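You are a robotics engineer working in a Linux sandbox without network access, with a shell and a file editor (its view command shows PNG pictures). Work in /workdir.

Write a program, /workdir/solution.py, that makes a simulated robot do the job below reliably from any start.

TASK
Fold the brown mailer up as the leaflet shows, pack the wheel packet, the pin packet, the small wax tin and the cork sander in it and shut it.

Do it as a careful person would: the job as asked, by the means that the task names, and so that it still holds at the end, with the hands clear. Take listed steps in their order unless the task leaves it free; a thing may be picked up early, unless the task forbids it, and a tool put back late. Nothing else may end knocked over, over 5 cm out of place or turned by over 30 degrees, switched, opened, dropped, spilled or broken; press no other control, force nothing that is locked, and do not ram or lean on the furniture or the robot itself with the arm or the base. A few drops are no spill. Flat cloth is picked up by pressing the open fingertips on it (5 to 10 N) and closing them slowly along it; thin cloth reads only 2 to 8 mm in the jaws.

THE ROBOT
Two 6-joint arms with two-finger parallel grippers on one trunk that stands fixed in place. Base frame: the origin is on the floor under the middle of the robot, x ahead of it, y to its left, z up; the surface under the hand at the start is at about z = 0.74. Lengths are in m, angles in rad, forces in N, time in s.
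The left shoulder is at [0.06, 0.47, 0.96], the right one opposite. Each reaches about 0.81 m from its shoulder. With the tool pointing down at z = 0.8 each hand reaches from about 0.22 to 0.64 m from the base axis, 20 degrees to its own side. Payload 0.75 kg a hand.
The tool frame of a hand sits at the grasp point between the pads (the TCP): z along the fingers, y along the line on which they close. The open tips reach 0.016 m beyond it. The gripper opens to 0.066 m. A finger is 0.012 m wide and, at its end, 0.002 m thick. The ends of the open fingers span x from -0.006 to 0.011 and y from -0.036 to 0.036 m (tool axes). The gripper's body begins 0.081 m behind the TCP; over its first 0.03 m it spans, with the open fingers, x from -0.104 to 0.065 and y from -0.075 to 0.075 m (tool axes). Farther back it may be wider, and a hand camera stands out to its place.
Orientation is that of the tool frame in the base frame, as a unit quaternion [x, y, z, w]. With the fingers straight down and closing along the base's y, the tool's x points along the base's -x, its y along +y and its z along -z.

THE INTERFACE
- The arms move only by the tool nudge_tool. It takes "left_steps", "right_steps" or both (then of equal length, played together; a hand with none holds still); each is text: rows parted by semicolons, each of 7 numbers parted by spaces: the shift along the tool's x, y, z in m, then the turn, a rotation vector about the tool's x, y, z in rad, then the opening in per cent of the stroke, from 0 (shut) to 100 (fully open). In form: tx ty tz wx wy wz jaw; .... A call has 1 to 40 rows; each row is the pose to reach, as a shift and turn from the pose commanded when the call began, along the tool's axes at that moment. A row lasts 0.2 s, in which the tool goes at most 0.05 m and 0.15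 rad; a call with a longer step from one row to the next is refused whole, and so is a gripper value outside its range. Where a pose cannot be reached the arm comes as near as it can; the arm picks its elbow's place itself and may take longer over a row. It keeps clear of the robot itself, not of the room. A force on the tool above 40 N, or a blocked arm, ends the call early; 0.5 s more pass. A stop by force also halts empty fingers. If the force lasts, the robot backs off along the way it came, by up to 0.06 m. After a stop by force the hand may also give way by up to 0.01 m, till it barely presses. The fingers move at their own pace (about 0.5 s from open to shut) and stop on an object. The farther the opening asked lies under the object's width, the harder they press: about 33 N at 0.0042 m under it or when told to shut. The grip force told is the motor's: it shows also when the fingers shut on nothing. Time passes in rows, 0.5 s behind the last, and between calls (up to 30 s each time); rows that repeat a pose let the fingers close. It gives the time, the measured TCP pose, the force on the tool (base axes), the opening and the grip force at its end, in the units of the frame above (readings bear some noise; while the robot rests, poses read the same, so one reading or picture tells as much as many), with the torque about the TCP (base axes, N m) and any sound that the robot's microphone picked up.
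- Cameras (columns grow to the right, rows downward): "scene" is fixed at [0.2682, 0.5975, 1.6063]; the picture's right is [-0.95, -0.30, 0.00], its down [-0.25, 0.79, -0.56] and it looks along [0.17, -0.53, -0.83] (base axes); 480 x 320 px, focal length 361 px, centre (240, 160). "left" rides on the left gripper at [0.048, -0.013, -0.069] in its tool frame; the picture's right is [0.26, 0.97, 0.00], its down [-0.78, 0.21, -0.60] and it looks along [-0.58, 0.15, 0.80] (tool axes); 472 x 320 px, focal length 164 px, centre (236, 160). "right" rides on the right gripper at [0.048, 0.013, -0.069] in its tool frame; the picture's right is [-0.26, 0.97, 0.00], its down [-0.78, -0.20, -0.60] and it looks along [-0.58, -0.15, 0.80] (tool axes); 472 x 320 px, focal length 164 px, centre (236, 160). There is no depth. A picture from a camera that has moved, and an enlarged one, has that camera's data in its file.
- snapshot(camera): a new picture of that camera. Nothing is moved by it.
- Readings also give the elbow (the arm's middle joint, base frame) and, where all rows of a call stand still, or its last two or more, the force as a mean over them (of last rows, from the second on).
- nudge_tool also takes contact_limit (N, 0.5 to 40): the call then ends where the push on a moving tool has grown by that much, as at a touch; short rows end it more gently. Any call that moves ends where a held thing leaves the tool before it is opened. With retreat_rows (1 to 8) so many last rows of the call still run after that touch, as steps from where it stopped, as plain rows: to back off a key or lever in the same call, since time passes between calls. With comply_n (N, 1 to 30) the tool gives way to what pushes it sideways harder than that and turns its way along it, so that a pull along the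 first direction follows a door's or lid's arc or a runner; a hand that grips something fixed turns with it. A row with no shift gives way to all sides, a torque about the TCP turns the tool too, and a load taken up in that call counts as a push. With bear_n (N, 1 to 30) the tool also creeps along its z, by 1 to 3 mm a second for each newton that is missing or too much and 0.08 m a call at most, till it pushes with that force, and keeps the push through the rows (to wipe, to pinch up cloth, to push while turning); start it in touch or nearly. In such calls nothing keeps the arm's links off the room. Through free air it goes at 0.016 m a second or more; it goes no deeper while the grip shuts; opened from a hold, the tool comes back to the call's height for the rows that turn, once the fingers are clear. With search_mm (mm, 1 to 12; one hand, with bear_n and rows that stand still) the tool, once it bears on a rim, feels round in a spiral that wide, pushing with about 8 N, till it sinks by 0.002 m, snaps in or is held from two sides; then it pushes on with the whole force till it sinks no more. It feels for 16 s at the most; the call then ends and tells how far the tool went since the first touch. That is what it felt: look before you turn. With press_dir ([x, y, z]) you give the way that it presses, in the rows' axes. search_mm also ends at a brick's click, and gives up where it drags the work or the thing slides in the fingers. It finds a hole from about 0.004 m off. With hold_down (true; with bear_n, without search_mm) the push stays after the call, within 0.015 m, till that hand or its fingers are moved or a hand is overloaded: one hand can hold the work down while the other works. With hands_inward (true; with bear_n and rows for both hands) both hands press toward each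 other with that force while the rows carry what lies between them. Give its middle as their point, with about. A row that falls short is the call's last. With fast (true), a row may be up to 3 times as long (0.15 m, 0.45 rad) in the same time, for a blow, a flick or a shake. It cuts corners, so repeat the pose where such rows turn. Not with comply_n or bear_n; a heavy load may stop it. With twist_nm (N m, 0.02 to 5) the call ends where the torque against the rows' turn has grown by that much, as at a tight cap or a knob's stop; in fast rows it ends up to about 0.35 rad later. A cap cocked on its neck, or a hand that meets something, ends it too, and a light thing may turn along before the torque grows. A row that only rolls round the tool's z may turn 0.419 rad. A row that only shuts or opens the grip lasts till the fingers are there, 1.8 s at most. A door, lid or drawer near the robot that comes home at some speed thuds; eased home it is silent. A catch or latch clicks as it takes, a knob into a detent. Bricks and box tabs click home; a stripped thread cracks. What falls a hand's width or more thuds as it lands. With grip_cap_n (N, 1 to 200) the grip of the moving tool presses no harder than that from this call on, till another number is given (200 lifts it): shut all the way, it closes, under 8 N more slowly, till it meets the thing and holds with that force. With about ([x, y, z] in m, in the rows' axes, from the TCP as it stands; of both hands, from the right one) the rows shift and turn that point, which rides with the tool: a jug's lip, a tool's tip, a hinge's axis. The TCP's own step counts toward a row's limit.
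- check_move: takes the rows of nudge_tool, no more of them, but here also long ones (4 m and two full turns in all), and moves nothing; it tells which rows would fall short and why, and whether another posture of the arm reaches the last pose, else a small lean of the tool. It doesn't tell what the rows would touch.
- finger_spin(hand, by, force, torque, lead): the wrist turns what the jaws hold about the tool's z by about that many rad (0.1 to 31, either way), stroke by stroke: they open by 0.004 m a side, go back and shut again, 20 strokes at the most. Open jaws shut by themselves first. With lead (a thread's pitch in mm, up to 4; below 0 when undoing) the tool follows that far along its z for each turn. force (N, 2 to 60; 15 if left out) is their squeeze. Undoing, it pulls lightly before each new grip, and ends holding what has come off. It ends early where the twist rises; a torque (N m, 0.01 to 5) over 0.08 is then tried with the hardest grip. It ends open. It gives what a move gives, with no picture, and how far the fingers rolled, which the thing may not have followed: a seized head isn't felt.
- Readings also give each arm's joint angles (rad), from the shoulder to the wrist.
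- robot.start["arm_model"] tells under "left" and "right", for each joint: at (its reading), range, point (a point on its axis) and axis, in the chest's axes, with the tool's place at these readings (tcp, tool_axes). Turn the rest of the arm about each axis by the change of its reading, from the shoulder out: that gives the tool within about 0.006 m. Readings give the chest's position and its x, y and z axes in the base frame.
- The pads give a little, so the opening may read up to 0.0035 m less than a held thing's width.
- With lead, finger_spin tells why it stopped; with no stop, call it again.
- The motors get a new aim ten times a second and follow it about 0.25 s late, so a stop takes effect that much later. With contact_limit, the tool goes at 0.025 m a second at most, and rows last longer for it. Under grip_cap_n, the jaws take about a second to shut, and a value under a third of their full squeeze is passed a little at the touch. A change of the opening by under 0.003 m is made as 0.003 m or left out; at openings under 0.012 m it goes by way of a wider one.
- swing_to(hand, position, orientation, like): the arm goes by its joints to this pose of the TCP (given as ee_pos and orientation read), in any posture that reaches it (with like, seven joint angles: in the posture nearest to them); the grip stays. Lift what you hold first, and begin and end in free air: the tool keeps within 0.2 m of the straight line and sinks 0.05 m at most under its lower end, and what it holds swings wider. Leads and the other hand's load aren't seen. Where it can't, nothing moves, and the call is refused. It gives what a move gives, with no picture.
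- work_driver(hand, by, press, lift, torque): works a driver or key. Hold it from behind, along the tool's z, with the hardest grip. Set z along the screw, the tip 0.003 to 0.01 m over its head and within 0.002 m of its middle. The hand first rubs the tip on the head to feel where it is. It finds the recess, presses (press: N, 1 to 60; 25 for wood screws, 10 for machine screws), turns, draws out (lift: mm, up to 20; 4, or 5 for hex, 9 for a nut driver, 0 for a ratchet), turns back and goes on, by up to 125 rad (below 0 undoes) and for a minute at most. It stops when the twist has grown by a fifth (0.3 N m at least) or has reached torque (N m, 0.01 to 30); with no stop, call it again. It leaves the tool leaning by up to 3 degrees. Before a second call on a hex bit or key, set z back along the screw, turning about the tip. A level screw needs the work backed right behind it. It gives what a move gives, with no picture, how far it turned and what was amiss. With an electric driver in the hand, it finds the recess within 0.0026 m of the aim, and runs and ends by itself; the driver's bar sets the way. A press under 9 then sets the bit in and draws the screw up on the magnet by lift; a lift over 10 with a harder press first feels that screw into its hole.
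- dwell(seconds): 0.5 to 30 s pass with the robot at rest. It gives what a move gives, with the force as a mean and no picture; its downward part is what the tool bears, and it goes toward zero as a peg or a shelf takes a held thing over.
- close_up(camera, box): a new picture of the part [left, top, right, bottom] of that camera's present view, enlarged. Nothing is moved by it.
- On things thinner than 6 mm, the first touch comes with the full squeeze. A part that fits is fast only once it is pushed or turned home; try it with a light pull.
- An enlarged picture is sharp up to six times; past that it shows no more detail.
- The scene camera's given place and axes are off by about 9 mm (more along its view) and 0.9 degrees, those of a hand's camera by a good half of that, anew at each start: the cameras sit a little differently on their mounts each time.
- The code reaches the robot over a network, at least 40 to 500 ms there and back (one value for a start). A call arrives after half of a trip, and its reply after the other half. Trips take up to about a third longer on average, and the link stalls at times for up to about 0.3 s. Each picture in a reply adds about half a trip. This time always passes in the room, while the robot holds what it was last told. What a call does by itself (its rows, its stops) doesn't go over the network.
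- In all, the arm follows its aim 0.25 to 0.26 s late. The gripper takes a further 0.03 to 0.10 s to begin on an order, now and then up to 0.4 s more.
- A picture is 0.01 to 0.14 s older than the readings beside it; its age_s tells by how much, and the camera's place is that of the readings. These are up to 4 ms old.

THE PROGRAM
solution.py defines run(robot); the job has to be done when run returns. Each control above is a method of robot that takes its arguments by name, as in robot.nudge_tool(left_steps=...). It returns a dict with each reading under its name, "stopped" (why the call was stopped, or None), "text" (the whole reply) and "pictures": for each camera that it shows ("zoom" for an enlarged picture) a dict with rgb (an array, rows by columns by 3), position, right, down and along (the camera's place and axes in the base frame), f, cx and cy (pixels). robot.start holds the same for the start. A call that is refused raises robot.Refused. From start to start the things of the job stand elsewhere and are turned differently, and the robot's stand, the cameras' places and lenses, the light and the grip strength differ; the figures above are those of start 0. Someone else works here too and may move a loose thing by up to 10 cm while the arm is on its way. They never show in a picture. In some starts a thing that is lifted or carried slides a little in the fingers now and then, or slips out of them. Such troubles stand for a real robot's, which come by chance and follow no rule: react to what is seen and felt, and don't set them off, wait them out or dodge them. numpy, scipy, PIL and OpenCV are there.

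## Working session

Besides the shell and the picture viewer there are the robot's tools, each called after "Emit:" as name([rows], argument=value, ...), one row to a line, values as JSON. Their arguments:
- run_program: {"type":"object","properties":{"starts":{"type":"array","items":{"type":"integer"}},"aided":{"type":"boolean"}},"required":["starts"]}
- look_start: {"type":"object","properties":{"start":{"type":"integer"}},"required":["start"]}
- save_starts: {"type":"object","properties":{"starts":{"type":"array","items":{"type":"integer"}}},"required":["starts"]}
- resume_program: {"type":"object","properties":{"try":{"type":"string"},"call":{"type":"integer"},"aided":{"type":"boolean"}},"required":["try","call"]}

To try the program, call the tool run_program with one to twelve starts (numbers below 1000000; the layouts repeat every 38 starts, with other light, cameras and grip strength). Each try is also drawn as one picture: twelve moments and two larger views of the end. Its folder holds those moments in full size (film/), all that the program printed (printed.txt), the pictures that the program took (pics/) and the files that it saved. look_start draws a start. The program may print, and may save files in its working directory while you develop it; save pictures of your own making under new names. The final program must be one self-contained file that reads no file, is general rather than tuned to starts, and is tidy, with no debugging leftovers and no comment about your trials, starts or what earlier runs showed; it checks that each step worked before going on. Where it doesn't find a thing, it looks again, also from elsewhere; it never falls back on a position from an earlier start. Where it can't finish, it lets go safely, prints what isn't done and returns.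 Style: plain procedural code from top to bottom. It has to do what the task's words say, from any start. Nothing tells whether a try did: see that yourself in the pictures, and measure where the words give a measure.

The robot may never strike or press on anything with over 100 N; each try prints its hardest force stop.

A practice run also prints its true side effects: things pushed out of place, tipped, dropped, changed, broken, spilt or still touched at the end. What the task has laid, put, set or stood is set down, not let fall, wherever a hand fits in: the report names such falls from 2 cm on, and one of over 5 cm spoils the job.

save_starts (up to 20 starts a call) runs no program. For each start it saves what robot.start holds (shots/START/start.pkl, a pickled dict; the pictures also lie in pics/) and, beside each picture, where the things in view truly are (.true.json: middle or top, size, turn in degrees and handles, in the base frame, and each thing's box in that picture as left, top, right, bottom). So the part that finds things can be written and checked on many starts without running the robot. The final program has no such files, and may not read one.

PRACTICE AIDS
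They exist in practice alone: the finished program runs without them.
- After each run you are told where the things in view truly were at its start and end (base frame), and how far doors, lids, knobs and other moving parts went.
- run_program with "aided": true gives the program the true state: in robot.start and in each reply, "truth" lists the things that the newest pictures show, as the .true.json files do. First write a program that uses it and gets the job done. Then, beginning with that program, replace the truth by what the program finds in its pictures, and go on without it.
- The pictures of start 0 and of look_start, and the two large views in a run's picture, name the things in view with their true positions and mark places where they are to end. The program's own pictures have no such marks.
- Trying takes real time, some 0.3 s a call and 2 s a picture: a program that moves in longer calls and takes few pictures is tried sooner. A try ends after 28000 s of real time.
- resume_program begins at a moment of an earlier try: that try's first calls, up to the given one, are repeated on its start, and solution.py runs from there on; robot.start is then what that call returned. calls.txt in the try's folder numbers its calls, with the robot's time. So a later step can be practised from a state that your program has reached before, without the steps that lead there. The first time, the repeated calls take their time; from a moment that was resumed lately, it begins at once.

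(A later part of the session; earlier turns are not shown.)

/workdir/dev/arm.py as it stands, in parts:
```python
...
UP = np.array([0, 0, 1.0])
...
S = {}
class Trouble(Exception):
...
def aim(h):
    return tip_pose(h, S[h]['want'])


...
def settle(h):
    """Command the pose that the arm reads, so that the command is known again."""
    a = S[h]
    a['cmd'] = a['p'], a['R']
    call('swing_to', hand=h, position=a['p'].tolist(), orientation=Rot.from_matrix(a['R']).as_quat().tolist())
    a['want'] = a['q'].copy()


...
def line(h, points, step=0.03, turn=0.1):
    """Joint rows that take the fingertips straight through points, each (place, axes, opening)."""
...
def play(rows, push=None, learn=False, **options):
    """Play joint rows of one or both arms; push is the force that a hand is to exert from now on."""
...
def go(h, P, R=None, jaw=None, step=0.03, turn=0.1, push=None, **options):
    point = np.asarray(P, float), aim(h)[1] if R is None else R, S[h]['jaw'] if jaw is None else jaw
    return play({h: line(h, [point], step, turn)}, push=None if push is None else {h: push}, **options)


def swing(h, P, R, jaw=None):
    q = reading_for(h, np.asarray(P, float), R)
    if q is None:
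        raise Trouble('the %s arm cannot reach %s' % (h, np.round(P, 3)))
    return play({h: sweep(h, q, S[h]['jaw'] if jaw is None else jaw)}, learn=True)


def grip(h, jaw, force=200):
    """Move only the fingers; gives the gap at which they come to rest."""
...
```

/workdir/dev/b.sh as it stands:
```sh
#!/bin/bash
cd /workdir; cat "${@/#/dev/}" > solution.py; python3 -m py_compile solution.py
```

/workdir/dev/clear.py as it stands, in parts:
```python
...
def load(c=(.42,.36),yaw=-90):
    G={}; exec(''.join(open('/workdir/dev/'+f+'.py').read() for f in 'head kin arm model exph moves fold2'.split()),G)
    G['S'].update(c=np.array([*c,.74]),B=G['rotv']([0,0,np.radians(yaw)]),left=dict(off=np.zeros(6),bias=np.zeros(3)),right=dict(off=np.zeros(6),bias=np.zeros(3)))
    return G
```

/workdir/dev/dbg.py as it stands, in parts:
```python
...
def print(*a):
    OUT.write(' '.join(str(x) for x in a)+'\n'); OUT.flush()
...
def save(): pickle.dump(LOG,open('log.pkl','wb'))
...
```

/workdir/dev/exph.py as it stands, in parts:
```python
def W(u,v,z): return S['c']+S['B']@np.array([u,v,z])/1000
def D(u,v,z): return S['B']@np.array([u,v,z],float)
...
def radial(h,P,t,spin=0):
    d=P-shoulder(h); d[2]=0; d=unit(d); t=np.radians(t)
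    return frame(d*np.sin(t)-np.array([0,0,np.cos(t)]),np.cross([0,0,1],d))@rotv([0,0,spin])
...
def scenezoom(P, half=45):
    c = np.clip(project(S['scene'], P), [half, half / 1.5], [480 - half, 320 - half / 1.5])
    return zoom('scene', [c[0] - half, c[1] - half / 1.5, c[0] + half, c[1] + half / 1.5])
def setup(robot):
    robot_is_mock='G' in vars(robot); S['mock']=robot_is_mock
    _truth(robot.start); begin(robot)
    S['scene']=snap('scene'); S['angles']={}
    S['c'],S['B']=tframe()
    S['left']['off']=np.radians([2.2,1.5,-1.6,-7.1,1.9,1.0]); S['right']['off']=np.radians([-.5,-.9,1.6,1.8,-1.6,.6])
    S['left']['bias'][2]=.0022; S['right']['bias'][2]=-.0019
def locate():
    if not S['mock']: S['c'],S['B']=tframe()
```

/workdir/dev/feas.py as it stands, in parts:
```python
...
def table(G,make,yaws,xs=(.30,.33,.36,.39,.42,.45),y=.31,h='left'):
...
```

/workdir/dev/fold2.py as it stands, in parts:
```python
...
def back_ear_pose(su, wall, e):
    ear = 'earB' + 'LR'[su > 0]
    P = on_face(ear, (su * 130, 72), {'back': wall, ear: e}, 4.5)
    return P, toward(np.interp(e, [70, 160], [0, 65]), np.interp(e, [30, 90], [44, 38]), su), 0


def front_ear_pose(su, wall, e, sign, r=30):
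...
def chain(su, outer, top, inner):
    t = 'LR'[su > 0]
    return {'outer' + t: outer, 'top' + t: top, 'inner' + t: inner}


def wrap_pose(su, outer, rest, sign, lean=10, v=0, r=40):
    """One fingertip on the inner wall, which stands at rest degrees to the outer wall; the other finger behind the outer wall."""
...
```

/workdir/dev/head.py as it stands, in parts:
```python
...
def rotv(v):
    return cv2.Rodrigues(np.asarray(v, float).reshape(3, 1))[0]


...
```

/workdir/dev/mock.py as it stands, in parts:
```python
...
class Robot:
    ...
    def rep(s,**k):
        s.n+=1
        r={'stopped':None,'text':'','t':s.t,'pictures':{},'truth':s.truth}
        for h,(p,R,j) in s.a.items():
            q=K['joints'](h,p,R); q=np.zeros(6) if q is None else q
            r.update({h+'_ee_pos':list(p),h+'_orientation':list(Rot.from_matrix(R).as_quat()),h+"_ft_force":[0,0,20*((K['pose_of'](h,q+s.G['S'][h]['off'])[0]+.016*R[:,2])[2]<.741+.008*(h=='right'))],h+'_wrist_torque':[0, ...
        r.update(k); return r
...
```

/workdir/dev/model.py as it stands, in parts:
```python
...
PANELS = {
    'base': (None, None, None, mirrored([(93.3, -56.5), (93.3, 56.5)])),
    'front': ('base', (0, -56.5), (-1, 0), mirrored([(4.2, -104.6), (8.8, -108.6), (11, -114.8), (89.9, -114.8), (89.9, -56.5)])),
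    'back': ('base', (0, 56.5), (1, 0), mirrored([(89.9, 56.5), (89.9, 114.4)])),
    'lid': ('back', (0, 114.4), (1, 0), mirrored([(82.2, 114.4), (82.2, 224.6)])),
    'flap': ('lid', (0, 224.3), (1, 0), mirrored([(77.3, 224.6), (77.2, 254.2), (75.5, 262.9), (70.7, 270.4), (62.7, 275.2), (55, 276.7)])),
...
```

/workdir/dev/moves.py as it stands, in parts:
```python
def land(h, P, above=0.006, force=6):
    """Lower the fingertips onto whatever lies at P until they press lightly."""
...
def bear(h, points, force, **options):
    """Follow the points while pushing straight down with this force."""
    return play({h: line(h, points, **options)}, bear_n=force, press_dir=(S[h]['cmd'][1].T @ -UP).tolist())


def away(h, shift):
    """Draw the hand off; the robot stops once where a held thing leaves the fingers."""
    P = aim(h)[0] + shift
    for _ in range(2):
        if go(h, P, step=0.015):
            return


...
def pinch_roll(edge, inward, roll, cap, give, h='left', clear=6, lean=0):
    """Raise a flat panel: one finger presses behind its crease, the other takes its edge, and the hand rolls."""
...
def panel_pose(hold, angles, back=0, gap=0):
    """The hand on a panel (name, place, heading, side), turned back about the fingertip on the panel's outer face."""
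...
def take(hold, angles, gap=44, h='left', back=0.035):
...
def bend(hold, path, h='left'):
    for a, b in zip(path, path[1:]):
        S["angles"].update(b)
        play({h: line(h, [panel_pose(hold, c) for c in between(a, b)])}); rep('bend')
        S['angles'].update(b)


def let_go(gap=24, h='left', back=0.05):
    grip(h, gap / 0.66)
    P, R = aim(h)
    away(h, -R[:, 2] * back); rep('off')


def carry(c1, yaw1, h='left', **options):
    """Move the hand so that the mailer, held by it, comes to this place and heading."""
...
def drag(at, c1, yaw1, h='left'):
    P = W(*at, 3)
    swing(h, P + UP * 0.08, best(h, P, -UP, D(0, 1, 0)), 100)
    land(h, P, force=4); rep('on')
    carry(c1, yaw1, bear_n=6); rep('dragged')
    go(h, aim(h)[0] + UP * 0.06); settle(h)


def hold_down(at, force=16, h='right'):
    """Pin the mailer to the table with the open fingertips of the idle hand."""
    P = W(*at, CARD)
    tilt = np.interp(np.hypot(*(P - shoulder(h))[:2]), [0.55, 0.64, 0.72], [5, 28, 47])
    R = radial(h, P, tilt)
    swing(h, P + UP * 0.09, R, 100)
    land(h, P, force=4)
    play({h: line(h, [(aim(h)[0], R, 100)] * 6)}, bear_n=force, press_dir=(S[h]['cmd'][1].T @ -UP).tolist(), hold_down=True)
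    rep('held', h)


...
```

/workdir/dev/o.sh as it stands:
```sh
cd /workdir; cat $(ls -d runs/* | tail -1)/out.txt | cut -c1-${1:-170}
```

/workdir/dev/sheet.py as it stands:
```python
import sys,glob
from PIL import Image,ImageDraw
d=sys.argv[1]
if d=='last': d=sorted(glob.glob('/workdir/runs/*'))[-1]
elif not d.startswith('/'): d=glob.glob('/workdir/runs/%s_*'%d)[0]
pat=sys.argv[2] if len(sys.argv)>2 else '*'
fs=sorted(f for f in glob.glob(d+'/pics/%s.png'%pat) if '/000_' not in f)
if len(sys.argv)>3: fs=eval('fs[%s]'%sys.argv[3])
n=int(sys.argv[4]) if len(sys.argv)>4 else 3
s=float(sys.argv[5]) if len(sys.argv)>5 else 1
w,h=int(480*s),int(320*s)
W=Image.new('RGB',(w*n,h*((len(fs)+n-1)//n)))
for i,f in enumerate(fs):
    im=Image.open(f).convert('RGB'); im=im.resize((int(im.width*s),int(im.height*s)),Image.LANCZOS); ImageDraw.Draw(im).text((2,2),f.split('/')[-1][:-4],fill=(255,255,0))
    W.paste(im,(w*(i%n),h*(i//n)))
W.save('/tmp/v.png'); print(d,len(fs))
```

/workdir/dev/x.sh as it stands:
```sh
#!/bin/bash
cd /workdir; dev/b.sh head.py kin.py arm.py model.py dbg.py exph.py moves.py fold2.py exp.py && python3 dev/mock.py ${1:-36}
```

```bash
cd /workdir/dev
python3 - <<'E'
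s=open('moves.py').read()
s=s.replace("    swing(h, P + UP * 0.09, R, 100)\n    land(h, P, force=4)\n    play(","    swing(h, P + UP * 0.16 + D(0.04 * np.sign(at[0]), 0, 0), R, 100)\n    land(h, P, force=4)\n    play(")
open('moves.py','w').write(s)
E
cat > exp.py <<'E'
def pic(u=-80): scenezoom(W(u,0,30),50)
def lift(name,e,d):
    e=np.array(e,float)
    for _ in range(6):
        n=int(TR[name]['now']>8) if name in TR and name[:3]=='ear' else _>0
        if not pinch_roll(e,d,(34,40)[n],(5,3)[n],(.007,.010)[n]): e-=np.array(d)*3.5
        locate()
        if TR[name]['now']>(19 if S['mock'] else 21 if name[:3]=='ear' else 18): S['angles'][name]=28; return
    raise Trouble('flat')
def wall(name,ear,sv,first=None,second=None):
    lift(ear,(-141.8,sv*80),(1,0))
    hold=(ear,(-118,sv*82),(1,0),1)
    if panel_pose(hold,{ear:90})[1][:,0]@D(0,-1,0)<0: hold=hold[:3]+(-1,)
    take(hold,{ear:42},40)
    if first: carry(*first); rep('carried')
    bend(hold,[{ear:42},{ear:118},{ear:62}]); let_go(); locate()
    hold=(ear,(-104,sv*98),(.84,-sv*.54),1)
    if panel_pose(hold,{name:90})[1][2,0]<0: hold=hold[:3]+(-1,)
    take(hold,{ear:59},26)
    bend(hold,[{ear:59},{name:30,ear:40},{name:50,ear:20}])
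    if second: carry(*second); rep('carried')
    bend(hold,[{name:50,ear:20},{name:90},{name:125,ear:-25},{name:145,ear:-50}])
    for f in (16,26):
        bear('left',[panel_pose(hold,{name:152,ear:-58})]*8,f); rep('bear')
    settle('left')
    bend(hold,[{name:145,ear:-50},{name:125,ear:-25},{name:97,ear:0}])
    let_go(); settle('left'); locate(); S['angles'][name]=85
def ears(su,back,front):
    h='left'; t='LR'[su>0]
    P,R,_=back_ear_pose(su,back,-20)
    out=D(su*.05,0,.05)
    swing(h,P+out+UP*.08,R,0); go(h,P+out,learn=True); go(h,P,step=.015,learn=True); rep('behind')
    S['angles']['earB'+t]=np.nan
    play({h:line(h,[back_ear_pose(su,back,e) for e in range(-15,166,5)])}); rep('ear')
    play({h:line(h,[back_ear_pose(su,back,e) for e in range(150,69,-10)])})
    away(h,-aim(h)[1][:,2]*.07); rep('off'); S['angles']['earB'+t]=88
    P,R,j=front_ear_pose(su,front,0,-1)
    out=D(0,-.012,0)
    swing(h,P+out+UP*.08,R,j); go(h,P+out,learn=True,step=.015); go(h,P,step=.006); rep('before')
    S['angles']['earF'+t]=np.nan
    play({h:line(h,[front_ear_pose(su,front,e,-1) for e in range(4,165,4)])}); rep('ear')
    play({h:line(h,[front_ear_pose(su,front,e,-1) for e in range(150,69,-10)])})
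    away(h,UP*.08); rep('off'); S['angles']['earF'+t]=88
FG=[(0,0,42),(0,25,65),(30,20,50),(88,8,20)]
WR=[(46,40),(70,45),(88,55),(90,70),(90,90),(90,110),(90,130),(90,150),(90,165),(90,180)]
def run(robot):
    setup(robot)
    try:
        swing('right',np.array([.35,-.35,.9]),radial('right',np.array([.35,-.35,.9]),0))
        drag((-186,0),(.31,.24),-80); locate()
        lift('innerL',(-215,0),(1,0))
        wall('back','earBL',1,((.32,.31),-88),((.40,.31),-100))
        wall('front','earFL',-1,((.40,.31),-112))
        go('left',aim('left')[0]+UP*.1); rep('up')
        hold_down((188,0)); locate()
        ears(-1,80,85); locate(); pic()
        hold=('innerL',(-190,-25),(1,.17),-1)
        take(hold,chain(-1,0,0,42),40)
        bend(hold,[chain(-1,*a) for a in FG]); pic()
        let_go(40); pic()
    except Trouble as e: print('TROUBLE',e)
    finally:
        save()
E
cd ..; dev/x.sh
```

```text
call 58 left wall>bend f+/earBL=4 f-/earBL=4 [0.41 0.43 0.79] [-0.2  0.4  2.2  0.9  0.7 -0.7]
call 67 left wall>bend f+/wingL=0 f-/wingL=0 f-/earBL=5 [0.42 0.43 0.79] [-0.3  0.6  2.   0.8  1.1  2. ]
call 68 left wall>bend f-/earBL=2 f+/wingL=2 f+/earBL=0 [0.42 0.44 0.79] [-0.4  0.6  2.   1.   1.2  1.3]
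call 69 left wall>carry f+/earBL=2 f+/wingL=0 [0.52 0.42 0.8 ] [-0.2  0.9  1.4  0.9  1.4  1.6]
call 71 left wall>bend f+/earBL=0 [0.48 0.42 0.81] [-0.3  0.7  1.8  1.   1.2 -0.1]
call 72 left wall>bend f-/earBL=3 f+/earBL=2 [0.46 0.42 0.8 ] [-0.2  0.5  1.9  0.9  0.9 -0.4]
call 73 left wall>bear f+/earBL=4 [0.46 0.42 0.8 ] [-0.1  0.4  2.   0.9  0.7 -0.6]
call 74 left wall>bear f+/earBL=1 [0.45 0.42 0.79] [-0.1  0.5  2.   0.9  0.7 -0.6]
call 76 left wall>bend f+/earBL=1 f-/wingL=0 cam/wingL=0 f-/earBL=0 [0.48 0.42 0.8 ] [-0.3  0.7  1.8  1.   1.2 -0.1]
call 77 left wall>bend f-/earBL=0 f-/wingL=1 f+/earBL=1 [0.49 0.43 0.8 ] [-0.3  0.8  1.7  1.1  1.3  0.5]
call 81 left wall>lift>pinch_roll>swing f-/wingL=2 [0.35 0.43 0.84] [ 0.   0.1  2.3  0.2  0.7 -0.2]
call 99 left wall>take>go f+/innerL=4 [0.36 0.45 0.78] [-0.4  0.5  2.2  0.9  1.1 -1.2]
ok 36 158 calls 310 s
```

```bash
cd /workdir/dev; sed -i 's/S\["angles"\].update(b)/S["angles"].update({k: np.nan for k in b})/' moves.py; sed -i "s/let_go(); settle('left'); locate(); S\['angles'\]\[name\]=85/let_go(back=.07); settle('left'); locate(); S['angles'][name]=85/" exp.py; cd ..; dev/x.sh
```

```text
call 69 left wall>carry f+/earBL=2 f+/wingL=0 [0.52 0.42 0.8 ] [-0.2  0.9  1.4  0.9  1.4  1.6]
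call 73 left wall>bear f+/earBL=4 [0.46 0.42 0.8 ] [-0.1  0.4  2.   0.9  0.7 -0.6]
call 74 left wall>bear f+/earBL=1 [0.45 0.42 0.79] [-0.1  0.5  2.   0.9  0.7 -0.6]
call 99 left wall>take>go f+/innerL=4 [0.36 0.45 0.78] [-0.4  0.5  2.2  0.9  1.1 -1.2]
call 110 left wall>take>grip f-/earFL=1 [0.35 0.47 0.77] [-0.5  0.4  2.5  1.6  0.7 -2.1]
call 111 left wall>take>grip f-/earFL=1 [0.35 0.47 0.77] [-0.5  0.4  2.5  1.6  0.7 -2.1]
call 117 left wall>bear f-/earFL=1 [0.43 0.41 0.79] [-0.1  0.5  1.9  0.5  1.1  2.2]
call 118 left wall>bear f-/earFL=2 [0.43 0.41 0.79] [-0.1  0.5  1.9  0.5  1.1  2.2]
call 135 left ears>go f+/earBL=1 [0.54 0.41 0.78] [-0.2  0.9  1.3  0.8  1.4  0.8]
call 154 left bend lump/flap=3 [0.39 0.39 0.84] [ 0.5  0.2  2.2 -0.6  0.7  0.6]
ok 36 158 calls 310 s
```

Emit:
run_program(starts=[36], aided=true)

```text
start 36: the program ran to its end; ended at 219 s after 125 calls; force stops 0; side effects: none; picture: runs/044_start36/film.png
truly, at the start (base frame, m): brown mailer middle [0.33, 0.13, 0.741], turned -84.0 degrees; wheel packet middle [0.423, -0.206, 0.765], turned -6.0 degrees; brown mailer inside top [0.334, 0.13, 0.743], turned -84.0 degrees; pin packet middle [0.421, -0.278, 0.765], turned 7.0 degrees; small wax tin middle [0.329, -0.206, 0.765], turned -90.0 degrees; cork sander middle [0.329, -0.278, 0.765], turned -12.0 degrees; goods board middle [0.375, -0.24, 0.748], turned -90.0 degrees; brown mailer right outer wall middle [0.343, 0.008, 0.741], turned to -0.0 degrees (shut 90.0, open 0.0); brown mailer right back ear middle [0.426, 0.024, 0.741], turned to 0.0 degrees (shut 90.0, open 0.0); brown mailer back wall middle [0.416, 0.139, 0.741], turned to -0.0 degrees (shut 90.0, open 0.0); brown mailer right wall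 top middle [0.346, -0.024, 0.741], turned to 0.0 degrees (shut 90.0, open 0.0); brown mailer right front ear middle [0.258, 0.007, 0.741], turned to -0.0 degrees (shut 90.0, open 0.0); brown mailer front wall middle [0.246, 0.121, 0.741], turned to 0.0 degrees (shut 90.0, open 0.0); brown mailer right inner wall middle [0.35, -0.056, 0.741], turned to 0.0 degrees (shut 90.0, open 0.0); brown mailer right lid wing middle [0.51, 0.045, 0.741], turned to 0.0 degrees (shut 90.0, open 0.0); brown mailer lid middle [0.499, 0.147, 0.741], turned to -0.0 degrees (shut 90.0, open 0.0)
truly, at the end (base frame, m): brown mailer middle [0.315, 0.242, 0.742], turned -83.0 degrees; wheel packet middle [0.423, -0.206, 0.765], turned -6.0 degrees; brown mailer inside top [0.319, 0.242, 0.743], turned -83.0 degrees; pin packet middle [0.421, -0.278, 0.765], turned 7.0 degrees; small wax tin middle [0.329, -0.206, 0.765], turned -90.0 degrees; cork sander middle [0.329, -0.278, 0.765], turned -12.0 degrees; brown mailer left inner wall middle [0.293, 0.426, 0.751], turned to 6.0 degrees (shut 90.0, open 0.0); brown mailer left wall top middle [0.296, 0.395, 0.743], turned to 10.4 degrees (shut 90.0, open 0.0); brown mailer left outer wall middle [0.3, 0.363, 0.742], turned to 0.4 degrees (shut 90.0, open 0.0); brown mailer left front ear middle [0.217, 0.346, 0.742], turned to 0.0 degrees (shut 90.0, open 0.0); brown mailer left back ear middle [0.385, 0.366, 0.742], turned to 0.1 degrees (shut 90.0, open 0.0); brown mailer left lid wing middle [0.472, 0.364, 0.742], turned to 0.0 degrees (shut 90.0, open 0.0); brown mailer front wall middle [0.23, 0.232, 0.742], turned to 0.1 degrees (shut 90.0, open 0.0); brown mailer back wall middle [0.4, 0.252, 0.741], turned to 0.0 degrees (shut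 90.0, open 0.0); goods board middle [0.375, -0.24, 0.748], turned -90.0 degrees; brown mailer lid middle [0.483, 0.262, 0.742], turned to -0.0 degrees (shut 90.0, open 0.0)
truly, parts that move: brown mailer right outer wall turns from 90 (shut) to 0 (open) degrees: -0 at the start, -0 to -0 on the way, -0 at the end; brown mailer right back ear turns from 90 (shut) to 0 (open) degrees: 0 at the start, 0 to 0 on the way, 0 at the end; brown mailer back wall turns from 90 (shut) to 0 (open) degrees: -0 at the start, -0 to -0 on the way, 0 at the end; brown mailer right wall top turns from 90 (shut) to 0 (open) degrees: 0 at the start, 0 to 0 on the way, 0 at the end; brown mailer right front ear turns from 90 (shut) to 0 (open) degrees: -0 at the start, -0 to -0 on the way, -0 at the end; brown mailer front wall turns from 90 (shut) to 0 (open) degrees: 0 at the start, 0 to 0.1 on the way, 0.1 at the end; brown mailer right inner wall turns from 90 (shut) to 0 (open) degrees: 0 at the start, 0 to 0 on the way, 0 at the end; brown mailer right lid wing turns from 90 (shut) to 0 (open) degrees: 0 at the start, 0 to 0 on the way, 0 at the end
```

```bash
cd /workdir; dev/o.sh 200 | grep -v '^      A' | sed -E 's/ [a-zA-Z]+=-?[012]( |$)/ /g;s/ [a-zA-Z]+=-?[012]( |$)/ /g'; python3 dev/sheet.py last '*zoom*' 0:4 2 1.2
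```

```text
#13 on l [-186.5   -1.3    2.3] F [ 1. -1.  9.] g65.9 | box [0. 0. 2.] -84.0 0 
#14 dragged l [-178.2    8.4    3.6] F [ 7.  3. 12.] g65.8 | box [17. -1.  2.] -83.0 0 
   step 3.4
#36 off l [-173.3   -2.5   64.7] F [1. 1. 2.] g57.0 | box [-2. -1.  2.] -83.0 0 
   step 3.6
#53 off l [-171.5    0.    66.2] F [-1. -1.  3.] g51.9 | box [-5. -0.  2.] -83.0 0 
   step 3.2
#70 off l [-172.4   -0.8   67.2] F [ 0. -0.  2.] g51.1 | box [-6. -1.  2.] -83.0 0 topL=3
   step 2.8
#88 off l [-170.    -1.6   68. ] F [-1.  0.  1.] g51.9 | box [-1.  4.  2.] -83.0 0 topL=6
   step 2.8
#107 off l [-172.4    1.    67.4] F [ 1. -1.  2.] g51.7 | box [-1.  4.  2.] -83.0 0 innerL=4 topL=8
   step 2.7
#125 off l [-170.9   -0.4   66.4] F [1. 1. 2.] g51.1 | box [-2.  0.  2.] -83.0 0 innerL=6 topL=10
TROUBLE flatTraceback (most recent call last):
    fh = fp.fileno()
         ^^^^^^^^^
AttributeError: '_idat' object has no attribute 'fileno'

During handling of the above exception, another exception occurred:

Traceback (most recent call last):
  File "/workdir/dev/sheet.py", line 16, in <module>
    W.save('/tmp/v.png'); print(d,len(fs))
    ~~~~~~^^^^^^^^^^^^^^
ValueError: cannot write empty image
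```

```bash
cd /workdir; dev/o.sh 200 | grep '^      A' 
```

```text
      A [-216.     3.8   -0.6] B [-152.9    3.5    2.2] [ 1.  2. 11.] g63.1 topL=1
      A [-201.7    2.9   33. ] B [-154.9    3.     2.4] [ 1. -1. 15.] g56.0 innerL=-1 topL=1
      A [-216.     0.5   -1. ] B [-153.     1.3    2. ] [ 3. -2. 24.] g63.0 innerL=-1 topL=3
      A [-193.5    3.4   36.1] B [-151.4    3.5    2.2] [ 2. -0. 16.] g54.0 innerL=-1 topL=2
      A [-216.1    4.9   -0.3] B [-154.     4.7    2. ] [ 1. -1. 23.] g62.2 innerL=-1 topL=2
      A [-193.1    3.4   35.9] B [-151.9    3.3    2.4] [ 2. -1. 15.] g53.1 innerL=-1 topL=3
      A [-216.1   -0.1    0.4] B [-154.8   -0.5    2.4] [ 2. -1. 11.] g61.3 innerL=-1 topL=3
      A [-199.6   -0.1   40.3] B [-153.3    0.3    2.8] [ 2.  0. 13.] g59.6 innerL=17 topL=26
      A [-216.7    1.8   -0.7] B [-156.2    1.1    1.7] [ 2. -3. 22.] g60.5 innerL=2 topL=5
      A [-199.9    0.8   39.9] B [-153.8    1.1    2.4] [ 2. -0. 15.] g59.4 innerL=21 topL=28
      A [-216.5    0.3    0.3] B [-156.3    1.7    2. ] [ 2. -2. 11.] g60.2 innerL=4 topL=7
      A [-198.9    0.3   39. ] B [-153.2    1.4    2.2] [ 2. -1. 14.] g58.7 innerL=22 topL=30
```

```bash
cd /workdir/dev
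cp exp.py exp_full.py
cat >> fold2.py <<'E'


def tip_pose_of(su, wall, a, sign, drop=0.0):
    """The hand on the front wall while the box is tipped by a degrees over a side crease."""
    P, R, _ = panel_pose(('front', (-su * 30, -100), (su * 0.64, 0.77), sign), {'front': wall})
    M, pivot = rotv(D(0, su * np.radians(a), 0)), W(su * 93.3, 0, 1.5)
    return pivot + M @ (P - pivot) - UP * drop, M @ R, 0
E
cat > /tmp/c.py <<'E'
import sys; sys.path.insert(0,'/workdir/dev')
from feas import *
G=load()
for su,yaws in((-1,range(-60,-151,-15)),(1,range(120,29,-15))):
 for sign in(1,-1):
    G=load((.4,.31),yaws[2]); print(su,sign,'x.u',(G['tip_pose_of'](su,88,45,sign)[1][:,0]@G['D'](1,0,0)).round(1))
    table(G,lambda:[G['tip_pose_of'](su,88,a,sign) for a in range(0,91,10)],yaws)
E
python3 /tmp/c.py
```

```text
-1 1 x.u -1.0
  -60  reach    2        OK       OK       OK       OK      
  -75  OK       OK       OK       OK       OK       OK      
  -90  OK       OK       OK       OK       OK       OK      
 -105  p        OK       OK       OK       OK       OK      
 -120  p        p        p        OK       OK       OK      
 -135  p        p        p        xp       x        x       
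 -150  p        p        xp       xp       xp       reach   
-1 -1 x.u 1.0
  -60  reach    52       5        5        5        OK      
  -75  5        5        5        OK       OK       OK      
  -90  5        OK       OK       OK       OK       OK      
 -105  OK       OK       OK       OK       OK       OK      
 -120  p        OK       OK       OK       OK       OK      
 -135  p        p        OK       x        x        x       
 -150  p        p        x        x        x        reach   
1 1 x.u -1.0
  120  OK       OK       OK       OK       x        1x      
  105  OK       OK       OK       OK       OK       x       
   90  OK       OK       OK       OK       OK       OK      
   75  OK       OK       OK       OK       x        x       
   60  OK       OK       x        x        x        1x      
   45  x        x        x        x        reach    reach   
   30  x        x        1x       reach    reach    reach   
1 -1 x.u 1.0
  120  OK       OK       OK       OK       x        1x      
  105  OK       OK       OK       OK       OK       1x      
   90  OK       OK       OK       OK       OK       OK      
   75  OK       OK       OK       OK       x        x       
   60  OK       OK       x        x        x        1x      
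   45  xp       x        x        x        reach    reach   
   30  xp       xp       1xp      reach    reach    reach   
```

```bash
cd /workdir/dev; cat > exp.py <<'E'
def pic(u=-80): scenezoom(W(u,0,40),60)
def park():
    go('right',aim('right')[0]+UP*.04+D(.03,0,0)); go('right',aim('right')[0]+UP*.1+D(.05,0,0))
    swing('right',np.array([.35,-.35,.9]),radial('right',np.array([.35,-.35,.9]),0))
def tip_over(su,wall,h='left'):
    P,R,_=tip_pose_of(su,wall,0,1)
    swing(h,P-R[:,2]*.05+UP*.06,R,60); go(h,P-R[:,2]*.04,learn=True); go(h,P,step=.01); rep('at wall')
    grip(h,0); rep('gripped')
    A=S['angles']; S['angles']={k:np.nan for k in PANELS}
    for a,b in((0,30),(30,60),(60,80),(80,92)):
        play({h:line(h,[tip_pose_of(su,wall,e,1,.002*min(1,e/20)) for e in np.linspace(a,b,int((b-a)/4)+1)[1:]])}); rep('tip %d'%b)
    pic()
    play({h:line(h,[tip_pose_of(su,wall,e,1) for e in range(88,-1,-4)])}); rep('down')
    let_go(40); S['angles']=A; A.update(chain(su,46,0,0)); locate(); pic()
WR=[(46,0),(70,15),(88,30),(90,50),(90,70),(90,90),(90,110),(90,130),(90,150),(90,165),(90,180)]
def run(robot):
    setup(robot)
    try:
        S['angles']={'back':75,'front':81,'earBL':83,'earFL':87}
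        park(); locate()
        tip_over(-1,85)
    except Trouble as e: print('TROUBLE',e)
    finally:
        save()
E
cat > o.sh <<'E'
cd /workdir; cat $(ls -d runs/* | tail -1)/out.txt | grep -v '^      A' | sed -E 's/ [a-zA-Z]+=-?[012]( |$)/ /g;s/ [a-zA-Z]+=-?[012]( |$)/ /g' | cut -c1-${1:-200}
E
cd ..; BOX=.423,.308,-106 dev/x.sh
```

```text
call 11 left tip_over>grip f-/front=0 [0.34 0.29 0.79] [ 0.9  0.5  2.  -0.5  1.1 -0.5]
call 12 left tip_over>grip f-/front=0 [0.34 0.29 0.79] [ 0.9  0.5  2.  -0.5  1.1 -0.5]
ok 36 21 calls 30 s
```

Emit:
resume_program(try="041_start36", call=215, aided=true)

```text
start 36: the program ran to its end; ended at 414 s after 21 calls; force stops 0; side effects: none; picture: runs/045_start36/film.png
truly, at the start (base frame, m): brown mailer middle [0.33, 0.13, 0.741], turned -84.0 degrees; wheel packet middle [0.423, -0.206, 0.765], turned -6.0 degrees; brown mailer inside top [0.334, 0.13, 0.743], turned -84.0 degrees; pin packet middle [0.421, -0.278, 0.765], turned 7.0 degrees; small wax tin middle [0.329, -0.206, 0.765], turned -90.0 degrees; cork sander middle [0.329, -0.278, 0.765], turned -12.0 degrees; goods board middle [0.375, -0.24, 0.748], turned -90.0 degrees; brown mailer right outer wall middle [0.343, 0.008, 0.741], turned to -0.0 degrees (shut 90.0, open 0.0); brown mailer right back ear middle [0.426, 0.024, 0.741], turned to 0.0 degrees (shut 90.0, open 0.0); brown mailer back wall middle [0.416, 0.139, 0.741], turned to -0.0 degrees (shut 90.0, open 0.0); brown mailer right wall top middle [0.346, -0.024, 0.741], turned to 0.0 degrees (shut 90.0, open 0.0); brown mailer right front ear middle [0.258, 0.007, 0.741], turned to -0.0 degrees (shut 90.0, open 0.0); brown mailer front wall middle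 [0.246, 0.121, 0.741], turned to 0.0 degrees (shut 90.0, open 0.0); brown mailer right inner wall middle [0.35, -0.056, 0.741], turned to 0.0 degrees (shut 90.0, open 0.0); brown mailer right lid wing middle [0.51, 0.045, 0.741], turned to 0.0 degrees (shut 90.0, open 0.0); brown mailer lid middle [0.499, 0.147, 0.741], turned to -0.0 degrees (shut 90.0, open 0.0)
truly, at the end (base frame, m): brown mailer middle [0.422, 0.304, 0.741], turned -105.0 degrees; wheel packet middle [0.423, -0.206, 0.765], turned -6.0 degrees; brown mailer inside top [0.426, 0.303, 0.743], turned -105.0 degrees; pin packet middle [0.421, -0.278, 0.765], turned 7.0 degrees; small wax tin middle [0.329, -0.206, 0.765], turned -90.0 degrees; cork sander middle [0.329, -0.278, 0.765], turned -12.0 degrees; brown mailer right front ear middle [0.327, 0.213, 0.768], turned to -20.9 degrees (shut 90.0, open 0.0); brown mailer front wall middle [0.365, 0.32, 0.77], turned to 84.6 degrees (shut 90.0, open 0.0); brown mailer right outer wall middle [0.39, 0.186, 0.742], turned to 0.6 degrees (shut 90.0, open 0.0); brown mailer right wall top middle [0.381, 0.155, 0.742], turned to 1.1 degrees (shut 90.0, open 0.0); brown mailer right lid wing middle [0.47, 0.184, 0.853], turned to 0.9 degrees (shut 90.0, open 0.0); brown mailer right back ear middle [0.455, 0.177, 0.768], turned to -9.2 degrees (shut 90.0, open 0.0); brown mailer right inner wall middle [0.373, 0.125, 0.744], turned to 0.7 degrees (shut 90.0, open 0.0); brown mailer back wall middle [0.482, 0.288, 0.77], turned to 79.4 degrees (shut 90.0, open 0.0); brown mailer lid middle [0.497, 0.284, 0.852], turned to -0.4 degrees (shut 90.0, open 0.0); brown mailer left front ear middle [0.413, 0.402, 0.771], turned to 86.2 degrees (shut 90.0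, open 0.0)
truly, parts that move: brown mailer right outer wall turns from 90 (shut) to 0 (open) degrees: -0 at the start, -0 to 2.2 on the way, 0.6 at the end; brown mailer right back ear turns from 90 (shut) to 0 (open) degrees: 0 at the start, -9.7 to 0 on the way, -9.2 at the end; brown mailer back wall turns from 90 (shut) to 0 (open) degrees: -0 at the start, -0 to 81.1 on the way, 79.4 at the end; brown mailer right wall top turns from 90 (shut) to 0 (open) degrees: 0 at the start, -0.3 to 1.2 on the way, 1.1 at the end; brown mailer right front ear turns from 90 (shut) to 0 (open) degrees: -0 at the start, -20.9 to -0 on the way, -20.9 at the end; brown mailer front wall turns from 90 (shut) to 0 (open) degrees: 0 at the start, 0 to 90.4 on the way, 84.6 at the end; brown mailer right inner wall turns from 90 (shut) to 0 (open) degrees: 0 at the start, 0 to 0.7 on the way, 0.7 at the end; brown mailer right lid wing turns from 90 (shut) to 0 (open) degrees: 0 at the start, 0 to 0.9 on the way, 0.9 at the end
```

```bash
cd /workdir; dev/o.sh; python3 dev/sheet.py last '*zoom*' 0:4 2 1.2
```

```text
#10 at wall l [ 31.1 -60.8  45.5] F [1. 1. 1.] g39.6 | box [0. 0. 1.] -106.0 0 back=75 earBR=-10 earFL=87 earFR=-21 front=81 
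#12 gripped l [ 30.1 -60.4  45. ] F [1. 1. 2.] g2.7 | box [-1.  1.  2.] -106.0 0 back=75 earBR=-10 earFL=87 earFR=-21 front=84 
#13 tip 30 l [ -7.7 -61.   99. ] F [ 2.  6. -0.] g2.7 | box [-16.  -2.  45.] -106.0 23 back=75 earBR=-10 earFL=87 earFR=-21 front=85 
#14 tip 60 l [-67.8 -60.8 129.1] F [ 2. -5.  1.] g2.5 | box [-49.  -0.  76.] -106.0 51 back=75 earBR=-10 earFL=86 earFR=-21 front=85 
#15 tip 80 l [-113.6  -61.1  132.7] F [ 2. -6.  8.] g2.7 | box [-76.   0.  89.] -106.0 70 back=75 earBR=-10 earFL=87 earFR=-21 front=86 outerL=70 
#16 tip 92 l [-138.7  -58.8  128.9] F [ 5. -7. 12.] g3.6 | box [-95.   5.  99.] -137.0 79 back=81 earBR=-10 earFL=89 earFR=-21 front=90 outerL=79 
#18 down l [ 29.5 -59.5  47.6] F [-4. -5.  5.] g2.5 | box [-3.  1.  5.] -105.0 2 back=79 earBR=-9 earFL=86 earFR=-21 front=85 
#20 off l [ 60.8 -64.   83.2] F [-0. -0. -3.] g39.5 | box [-2.  1.  1.] -105.0 0 back=79 earBR=-9 earFL=86 earFR=-21 front=85 
/workdir/runs/045_start36 3
```

View /tmp/v.png

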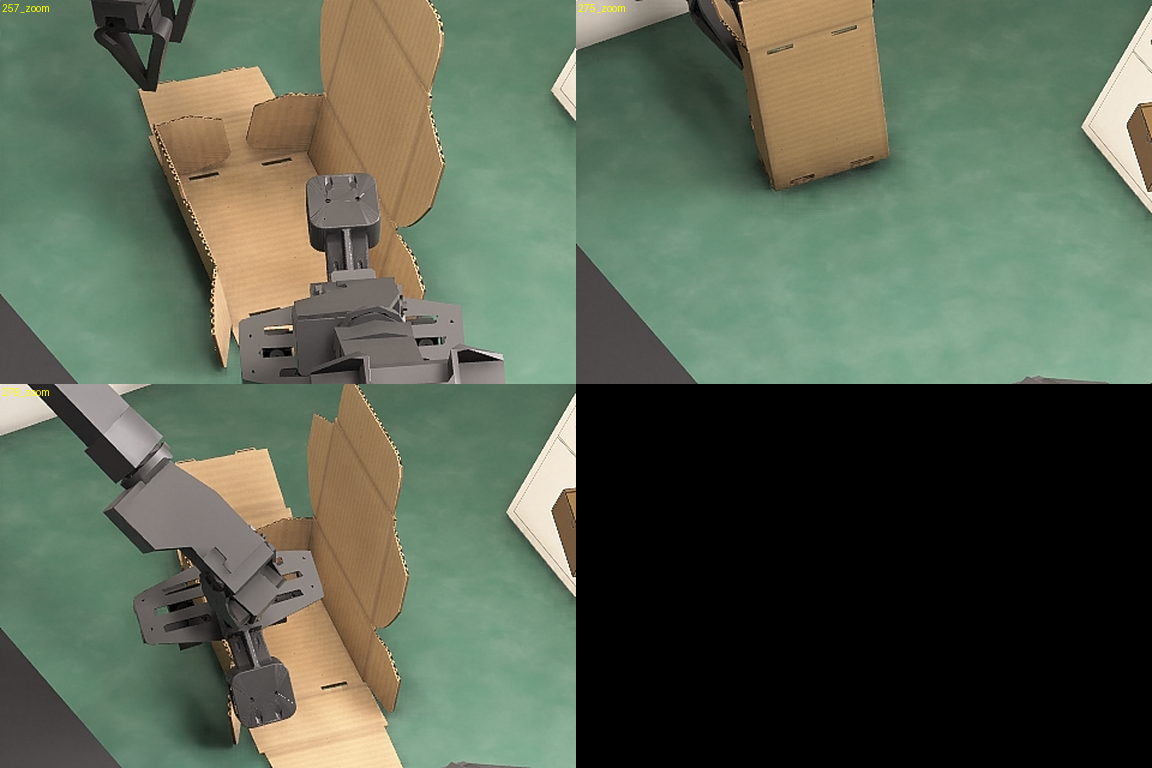

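```bash
cd /workdir/dev
python3 - <<'E'
s=open('exp.py').read()
i=s.index('WR=')
s=s[:i]+'''WR=[(25,0),(45,5),(70,15),(88,30),(90,50),(90,70),(90,90),(90,110),(90,130),(90,150),(90,165),(90,180)]
def wrap(su,sign,lean,v,h='left'):
    P,R,j=wrap_pose(su,*WR[0],sign,lean,v)
    out=D(su*.05,0,.02)
    swing(h,P+out+UP*.1,R,100); go(h,P+out,learn=True); S['angles'].update(chain(su,np.nan,0,0)); go(h,P,step=.015); rep('behind')
    for a,b in zip(WR,WR[1:]):
        play({h:line(h,[wrap_pose(su,*(np.array(a)+(np.array(b)-a)*k/6),sign,lean,v) for k in range(1,7)])}); rep(str(b))
        if b[1] in(30,90,150,180): pic()
    grip(h,0); rep('squeezed'); pic()
    grip(h,50); away(h,UP*.08); pic(); rep('off')
def run(robot):
    setup(robot)
    try:
        S['angles']={'back':79,'front':85,'earBL':83,'earFL':87,'outerL':42}
        go('left',aim('left')[0]+UP*.08); swing('left',W(-150,-30,200),radial('left',W(-150,-30,200),0))
        hold_down((188,0)); locate(); pic(); rep('start')
        wrap(-1,-1,15,-5)
    except Trouble as e: print('TROUBLE',e)
    finally:
        save()
'''
open('exp.py','w').write(s)
E
cd ..; BOX=.422,.304,-105 dev/x.sh; tail -1 runs/045_start36/calls.txt
```

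```text
call 28 left wrap f+/earFL=1 [0.44 0.39 0.79] [ 0.2  0.3  2.2  0.2  0.3 -0.1]
call 30 left wrap f+/earFL=2 [0.44 0.4  0.78] [ 0.2  0.4  2.2  0.2  0.3 -0.1]
call 31 left wrap f+/earFL=2 [0.44 0.4  0.78] [ 0.2  0.4  2.2  0.2  0.3 -0.1]
call 33 left wrap>grip f+/earFL=0 [0.44 0.4  0.78] [ 0.2  0.4  2.2  0.2  0.3 -0.1]
call 34 left wrap>grip f+/earFL=0 [0.44 0.4  0.78] [ 0.2  0.4  2.2  0.2  0.3 -0.1]
ok 36 38 calls 50 s
236 414.2 s close_up
```

Emit:
resume_program(try="045_start36", call=236, aided=true)

```text
start 36: the program ran to its end; ended at 473 s after 40 calls; force stops 0; side effects: post box right inner is still touched; picture: runs/046_start36/film.png
truly, at the start (base frame, m): brown mailer middle [0.33, 0.13, 0.741], turned -84.0 degrees; wheel packet middle [0.423, -0.206, 0.765], turned -6.0 degrees; brown mailer inside top [0.334, 0.13, 0.743], turned -84.0 degrees; pin packet middle [0.421, -0.278, 0.765], turned 7.0 degrees; small wax tin middle [0.329, -0.206, 0.765], turned -90.0 degrees; cork sander middle [0.329, -0.278, 0.765], turned -12.0 degrees; goods board middle [0.375, -0.24, 0.748], turned -90.0 degrees; brown mailer right outer wall middle [0.343, 0.008, 0.741], turned to -0.0 degrees (shut 90.0, open 0.0); brown mailer right back ear middle [0.426, 0.024, 0.741], turned to 0.0 degrees (shut 90.0, open 0.0); brown mailer back wall middle [0.416, 0.139, 0.741], turned to -0.0 degrees (shut 90.0, open 0.0); brown mailer right wall top middle [0.346, -0.024, 0.741], turned to 0.0 degrees (shut 90.0, open 0.0); brown mailer right front ear middle [0.258, 0.007, 0.741], turned to -0.0 degrees (shut 90.0, open 0.0); brown mailer front wall middle [0.246, 0.121, 0.741], turned to 0.0 degrees (shut 90.0, open 0.0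); brown mailer right inner wall middle [0.35, -0.056, 0.741], turned to 0.0 degrees (shut 90.0, open 0.0); brown mailer right lid wing middle [0.51, 0.045, 0.741], turned to 0.0 degrees (shut 90.0, open 0.0); brown mailer lid middle [0.499, 0.147, 0.741], turned to -0.0 degrees (shut 90.0, open 0.0)
truly, at the end (base frame, m): brown mailer middle [0.426, 0.31, 0.742], turned -105.0 degrees; wheel packet middle [0.423, -0.206, 0.765], turned -6.0 degrees; brown mailer inside top [0.43, 0.308, 0.743], turned -105.0 degrees; pin packet middle [0.421, -0.278, 0.765], turned 7.0 degrees; small wax tin middle [0.329, -0.206, 0.765], turned -90.0 degrees; cork sander middle [0.329, -0.278, 0.765], turned -12.0 degrees; brown mailer right inner wall middle [0.376, 0.13, 0.741], turned to 0.3 degrees (shut 90.0, open 0.0); brown mailer right wall top middle [0.385, 0.16, 0.741], turned to -0.1 degrees (shut 90.0, open 0.0); brown mailer left inner wall middle [0.453, 0.409, 0.807], turned to 63.6 degrees (shut 90.0, open 0.0); brown mailer right outer wall middle [0.393, 0.191, 0.742], turned to -0.3 degrees (shut 90.0, open 0.0); brown mailer left lid wing middle [0.523, 0.39, 0.854], turned to 0.9 degrees (shut 90.0, open 0.0); brown mailer left wall top middle [0.46, 0.434, 0.791], turned to 38.0 degrees (shut 90.0, open 0.0); brown mailer left front ear middle [0.417, 0.407, 0.772], turned to 87.1 degrees (shut 90.0, open 0.0); brown mailer left back ear middle [0.485, 0.389, 0.772], turned to 83.3 degrees (shut 90.0, open 0.0); brown mailer left outer wall middle [0.456, 0.417, 0.765], turned to 52.3 degrees (shut 90.0, open 0.0); brown mailer right back ear middle [0.457, 0.182, 0.769], turned to -9.2 degrees (shut 90.0, open 0.0)
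truly, parts that move: brown mailer right outer wall turns from 90 (shut) to 0 (open) degrees: -0 at the start, -0.3 to 4 on the way, -0.3 at the end; brown mailer right back ear turns from 90 (shut) to 0 (open) degrees: 0 at the start, -9.7 to 0 on the way, -9.2 at the end; brown mailer back wall turns from 90 (shut) to 0 (open) degrees: -0 at the start, -0 to 81.1 on the way, 79.4 at the end; brown mailer right wall top turns from 90 (shut) to 0 (open) degrees: 0 at the start, -0.3 to 1.2 on the way, -0.1 at the end; brown mailer right front ear turns from 90 (shut) to 0 (open) degrees: -0 at the start, -20.9 to -0 on the way, -20.9 at the end; brown mailer front wall turns from 90 (shut) to 0 (open) degrees: 0 at the start, 0 to 90.4 on the way, 84.1 at the end; brown mailer right inner wall turns from 90 (shut) to 0 (open) degrees: 0 at the start, 0 to 0.7 on the way, 0.3 at the end; brown mailer right lid wing turns from 90 (shut) to 0 (open) degrees: 0 at the start, 0 to 0.9 on the way, 0.9 at the end
```

```bash
cd /workdir; dev/o.sh; python3 dev/sheet.py last '*zoom*' -6: 3 .9
```

```text
#15 held r [183.3   0.6   6.6] F [10. -3. 15.] g65.9 | box [-4.  1.  2.] -105.0 0 earBR=-9 earFR=-21 wingR=1
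#16 start l [-145.8  -33.1  199.7] F [-0.  3. -1.] g39.5 | box [0. 0. 2.] -105.0 0 earBR=-9 earFR=-21 wingR=1
#19 behind l [-217.9   -3.1   22.2] F [-8.  2. -1.] g65.5 | box [-1.  1.  1.] -105.0 0 earBL=82 earBR=-9 earFL=86 earFR=-21 outerL=36 
#20 (45, 5) l [-190.5   -3.8   52.6] F [-6.  3. -3.] g65.5 | box [-1.  1.  3.] -105.0 1 earBL=82 earBR=-9 earFL=86 earFR=-21 outerL=51 
#21 (70, 15) l [-137.    -2.7   86.5] F [-3.  4. -4.] g43.7 | box [-1.  1.  5.] -105.0 2 earBL=86 earBR=-9 earFL=87 innerL=3 outerL=76 topL=4 
#22 (88, 30) l [-93.3  -2.8  90.3] F [-6.  4. -1.] g35.6 | box [-1.  1.  8.] -105.0 4 earBL=93 earBR=-9 earFL=96 innerL=12 outerL=91 outerR=4 topL=15 
#24 (90, 50) l [-82.1  -1.8  78.1] F [-6.  3. -1.] g48.4 | box [-1.  1.  7.] -105.0 3 earBL=98 earBR=-9 earFL=106 innerL=11 outerL=92 outerR=3 topL=40 
#25 (90, 70) l [-79.3  -2.1  67. ] F [-6.  3.  1.] g53.8 | box [-1.  1.  1.] -105.0 0 earBL=97 earBR=-9 earFL=105 innerL=12 outerL=92 topL=50 
#26 (90, 90) l [-76.8  -0.5  56.2] F [-6.  3.  2.] g53.8 | box [-1.  1.  1.] -105.0 0 earBL=98 earBR=-9 earFL=104 innerL=16 outerL=92 topL=65 
#28 (90, 110) l [-76.2  -0.3  48.5] F [-3.  5.  0.] g48.6 | box [-1.  1.  1.] -105.0 0 earBL=99 earFL=104 front=84 innerL=27 outerL=92 topL=72 
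#29 (90, 130) l [-79.   -0.3  41.3] F [-4.  2.  3.] g38.6 | box [-1.  1.  1.] -105.0 0 earBL=98 earFL=102 front=84 innerL=52 outerL=91 topL=70 
move cut short: stopped in row 6 (left hand): the held thing left the tool; the commanded pose is now the measured one
#30 (90, 150) l [-84.1   0.4  34.3] F [0. 0. 2.] g28.8 | box [-1.  1.  1.] -105.0 0 earBL=95 earFL=96 front=84 innerL=76 outerL=91 topL=68 
move cut short: stopped in row 6 (left hand): the held thing left the tool; the commanded pose is now the measured one
#32 (90, 165) l [-88.8   1.6  31.9] F [-0. -1.  1.] g21.1 | box [-1.  2.  2.] -105.0 0 earBL=93 earFL=91 front=84 innerL=94 outerL=90 topL=64 
#33 (90, 180) l [-93.1   1.9  30. ] F [-4. -5.  7.] g11.6 | box [-1.  2.  1.] -105.0 0 earBL=91 earBR=-9 earFL=90 innerL=110 outerL=90 topL=65 
#36 squeezed l [-94.6   2.3  30. ] F [-3. -5.  7.] g8.3 | box [-1.  2.  1.] -106.0 0 earBL=90 earBR=-9 earFL=90 innerL=114 outerL=90 topL=66 
#40 off l [-88.8  -2.9 103.5] F [ 1. -1. -4.] g33.3 | box [-2.  1.  2.] -105.0 0 earBL=83 earBR=-9 earFL=87 innerL=64 outerL=52 topL=38 
/workdir/runs/046_start36 6
```

View /tmp/v.png

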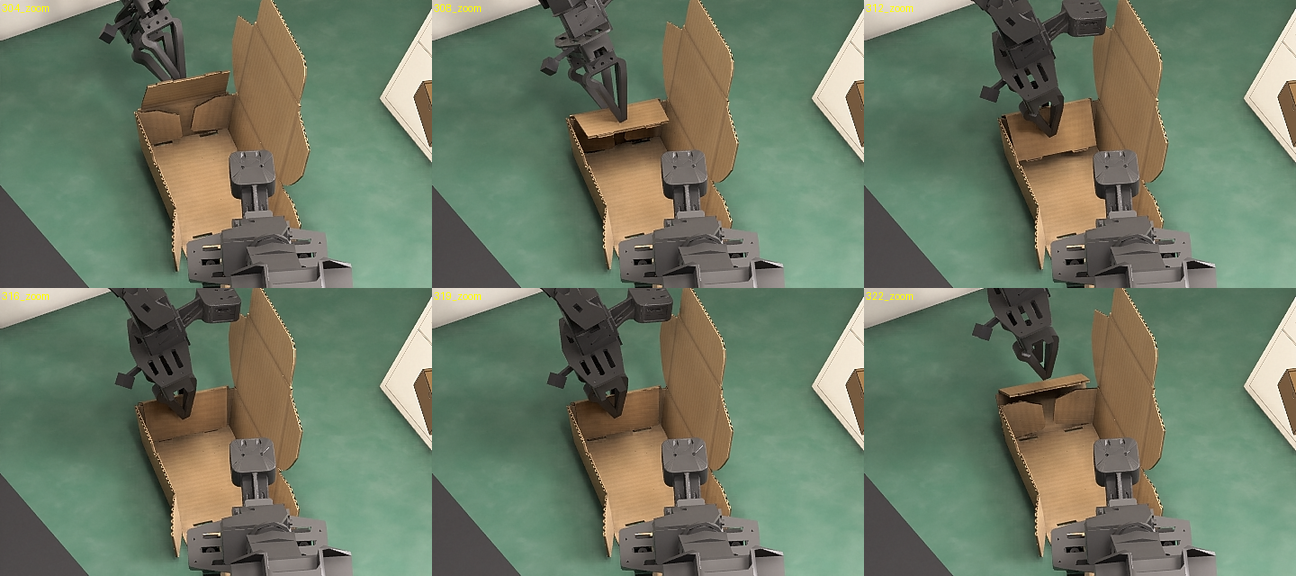

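```bash
cd /workdir/dev
cp exp.py exp_wrap.py; grep -n "nudge\|close" ../runs/046_start36/calls.txt | tail -9 | cut -c1-60
python3 - <<'E'
s=open('exp.py').read()
i=s.index('def run')
s=s[:i]+'''def run(robot):
    setup(robot)
    try:
        h='left'; S[h]['jaw']=0; rep('start')
        grip(h,0,8); rep('cap')
        for f in (10,18,26):
            bear(h,[(*aim(h),0)]*8,f); rep('bear %d'%f); pic()
        settle(h)
        grip(h,50); away(h,UP*.08); pic(); rep('off')
    except Trouble as e: print('TROUBLE',e)
    finally:
        save()
'''
open('exp.py','w').write(s)
E
cd ..; BOX=.422,.304,-105 dev/x.sh
```

```text
268:268 464.9 s nudge_tool
269:269 467.4 s nudge_tool
270:270 467.6 s close_up
271:271 468.6 s nudge_tool
272:272 469.5 s nudge_tool
273:273 469.7 s close_up
274:274 470.9 s nudge_tool
275:275 472.8 s nudge_tool
276:276 473.0 s close_up
ok 36 16 calls 13 s
```

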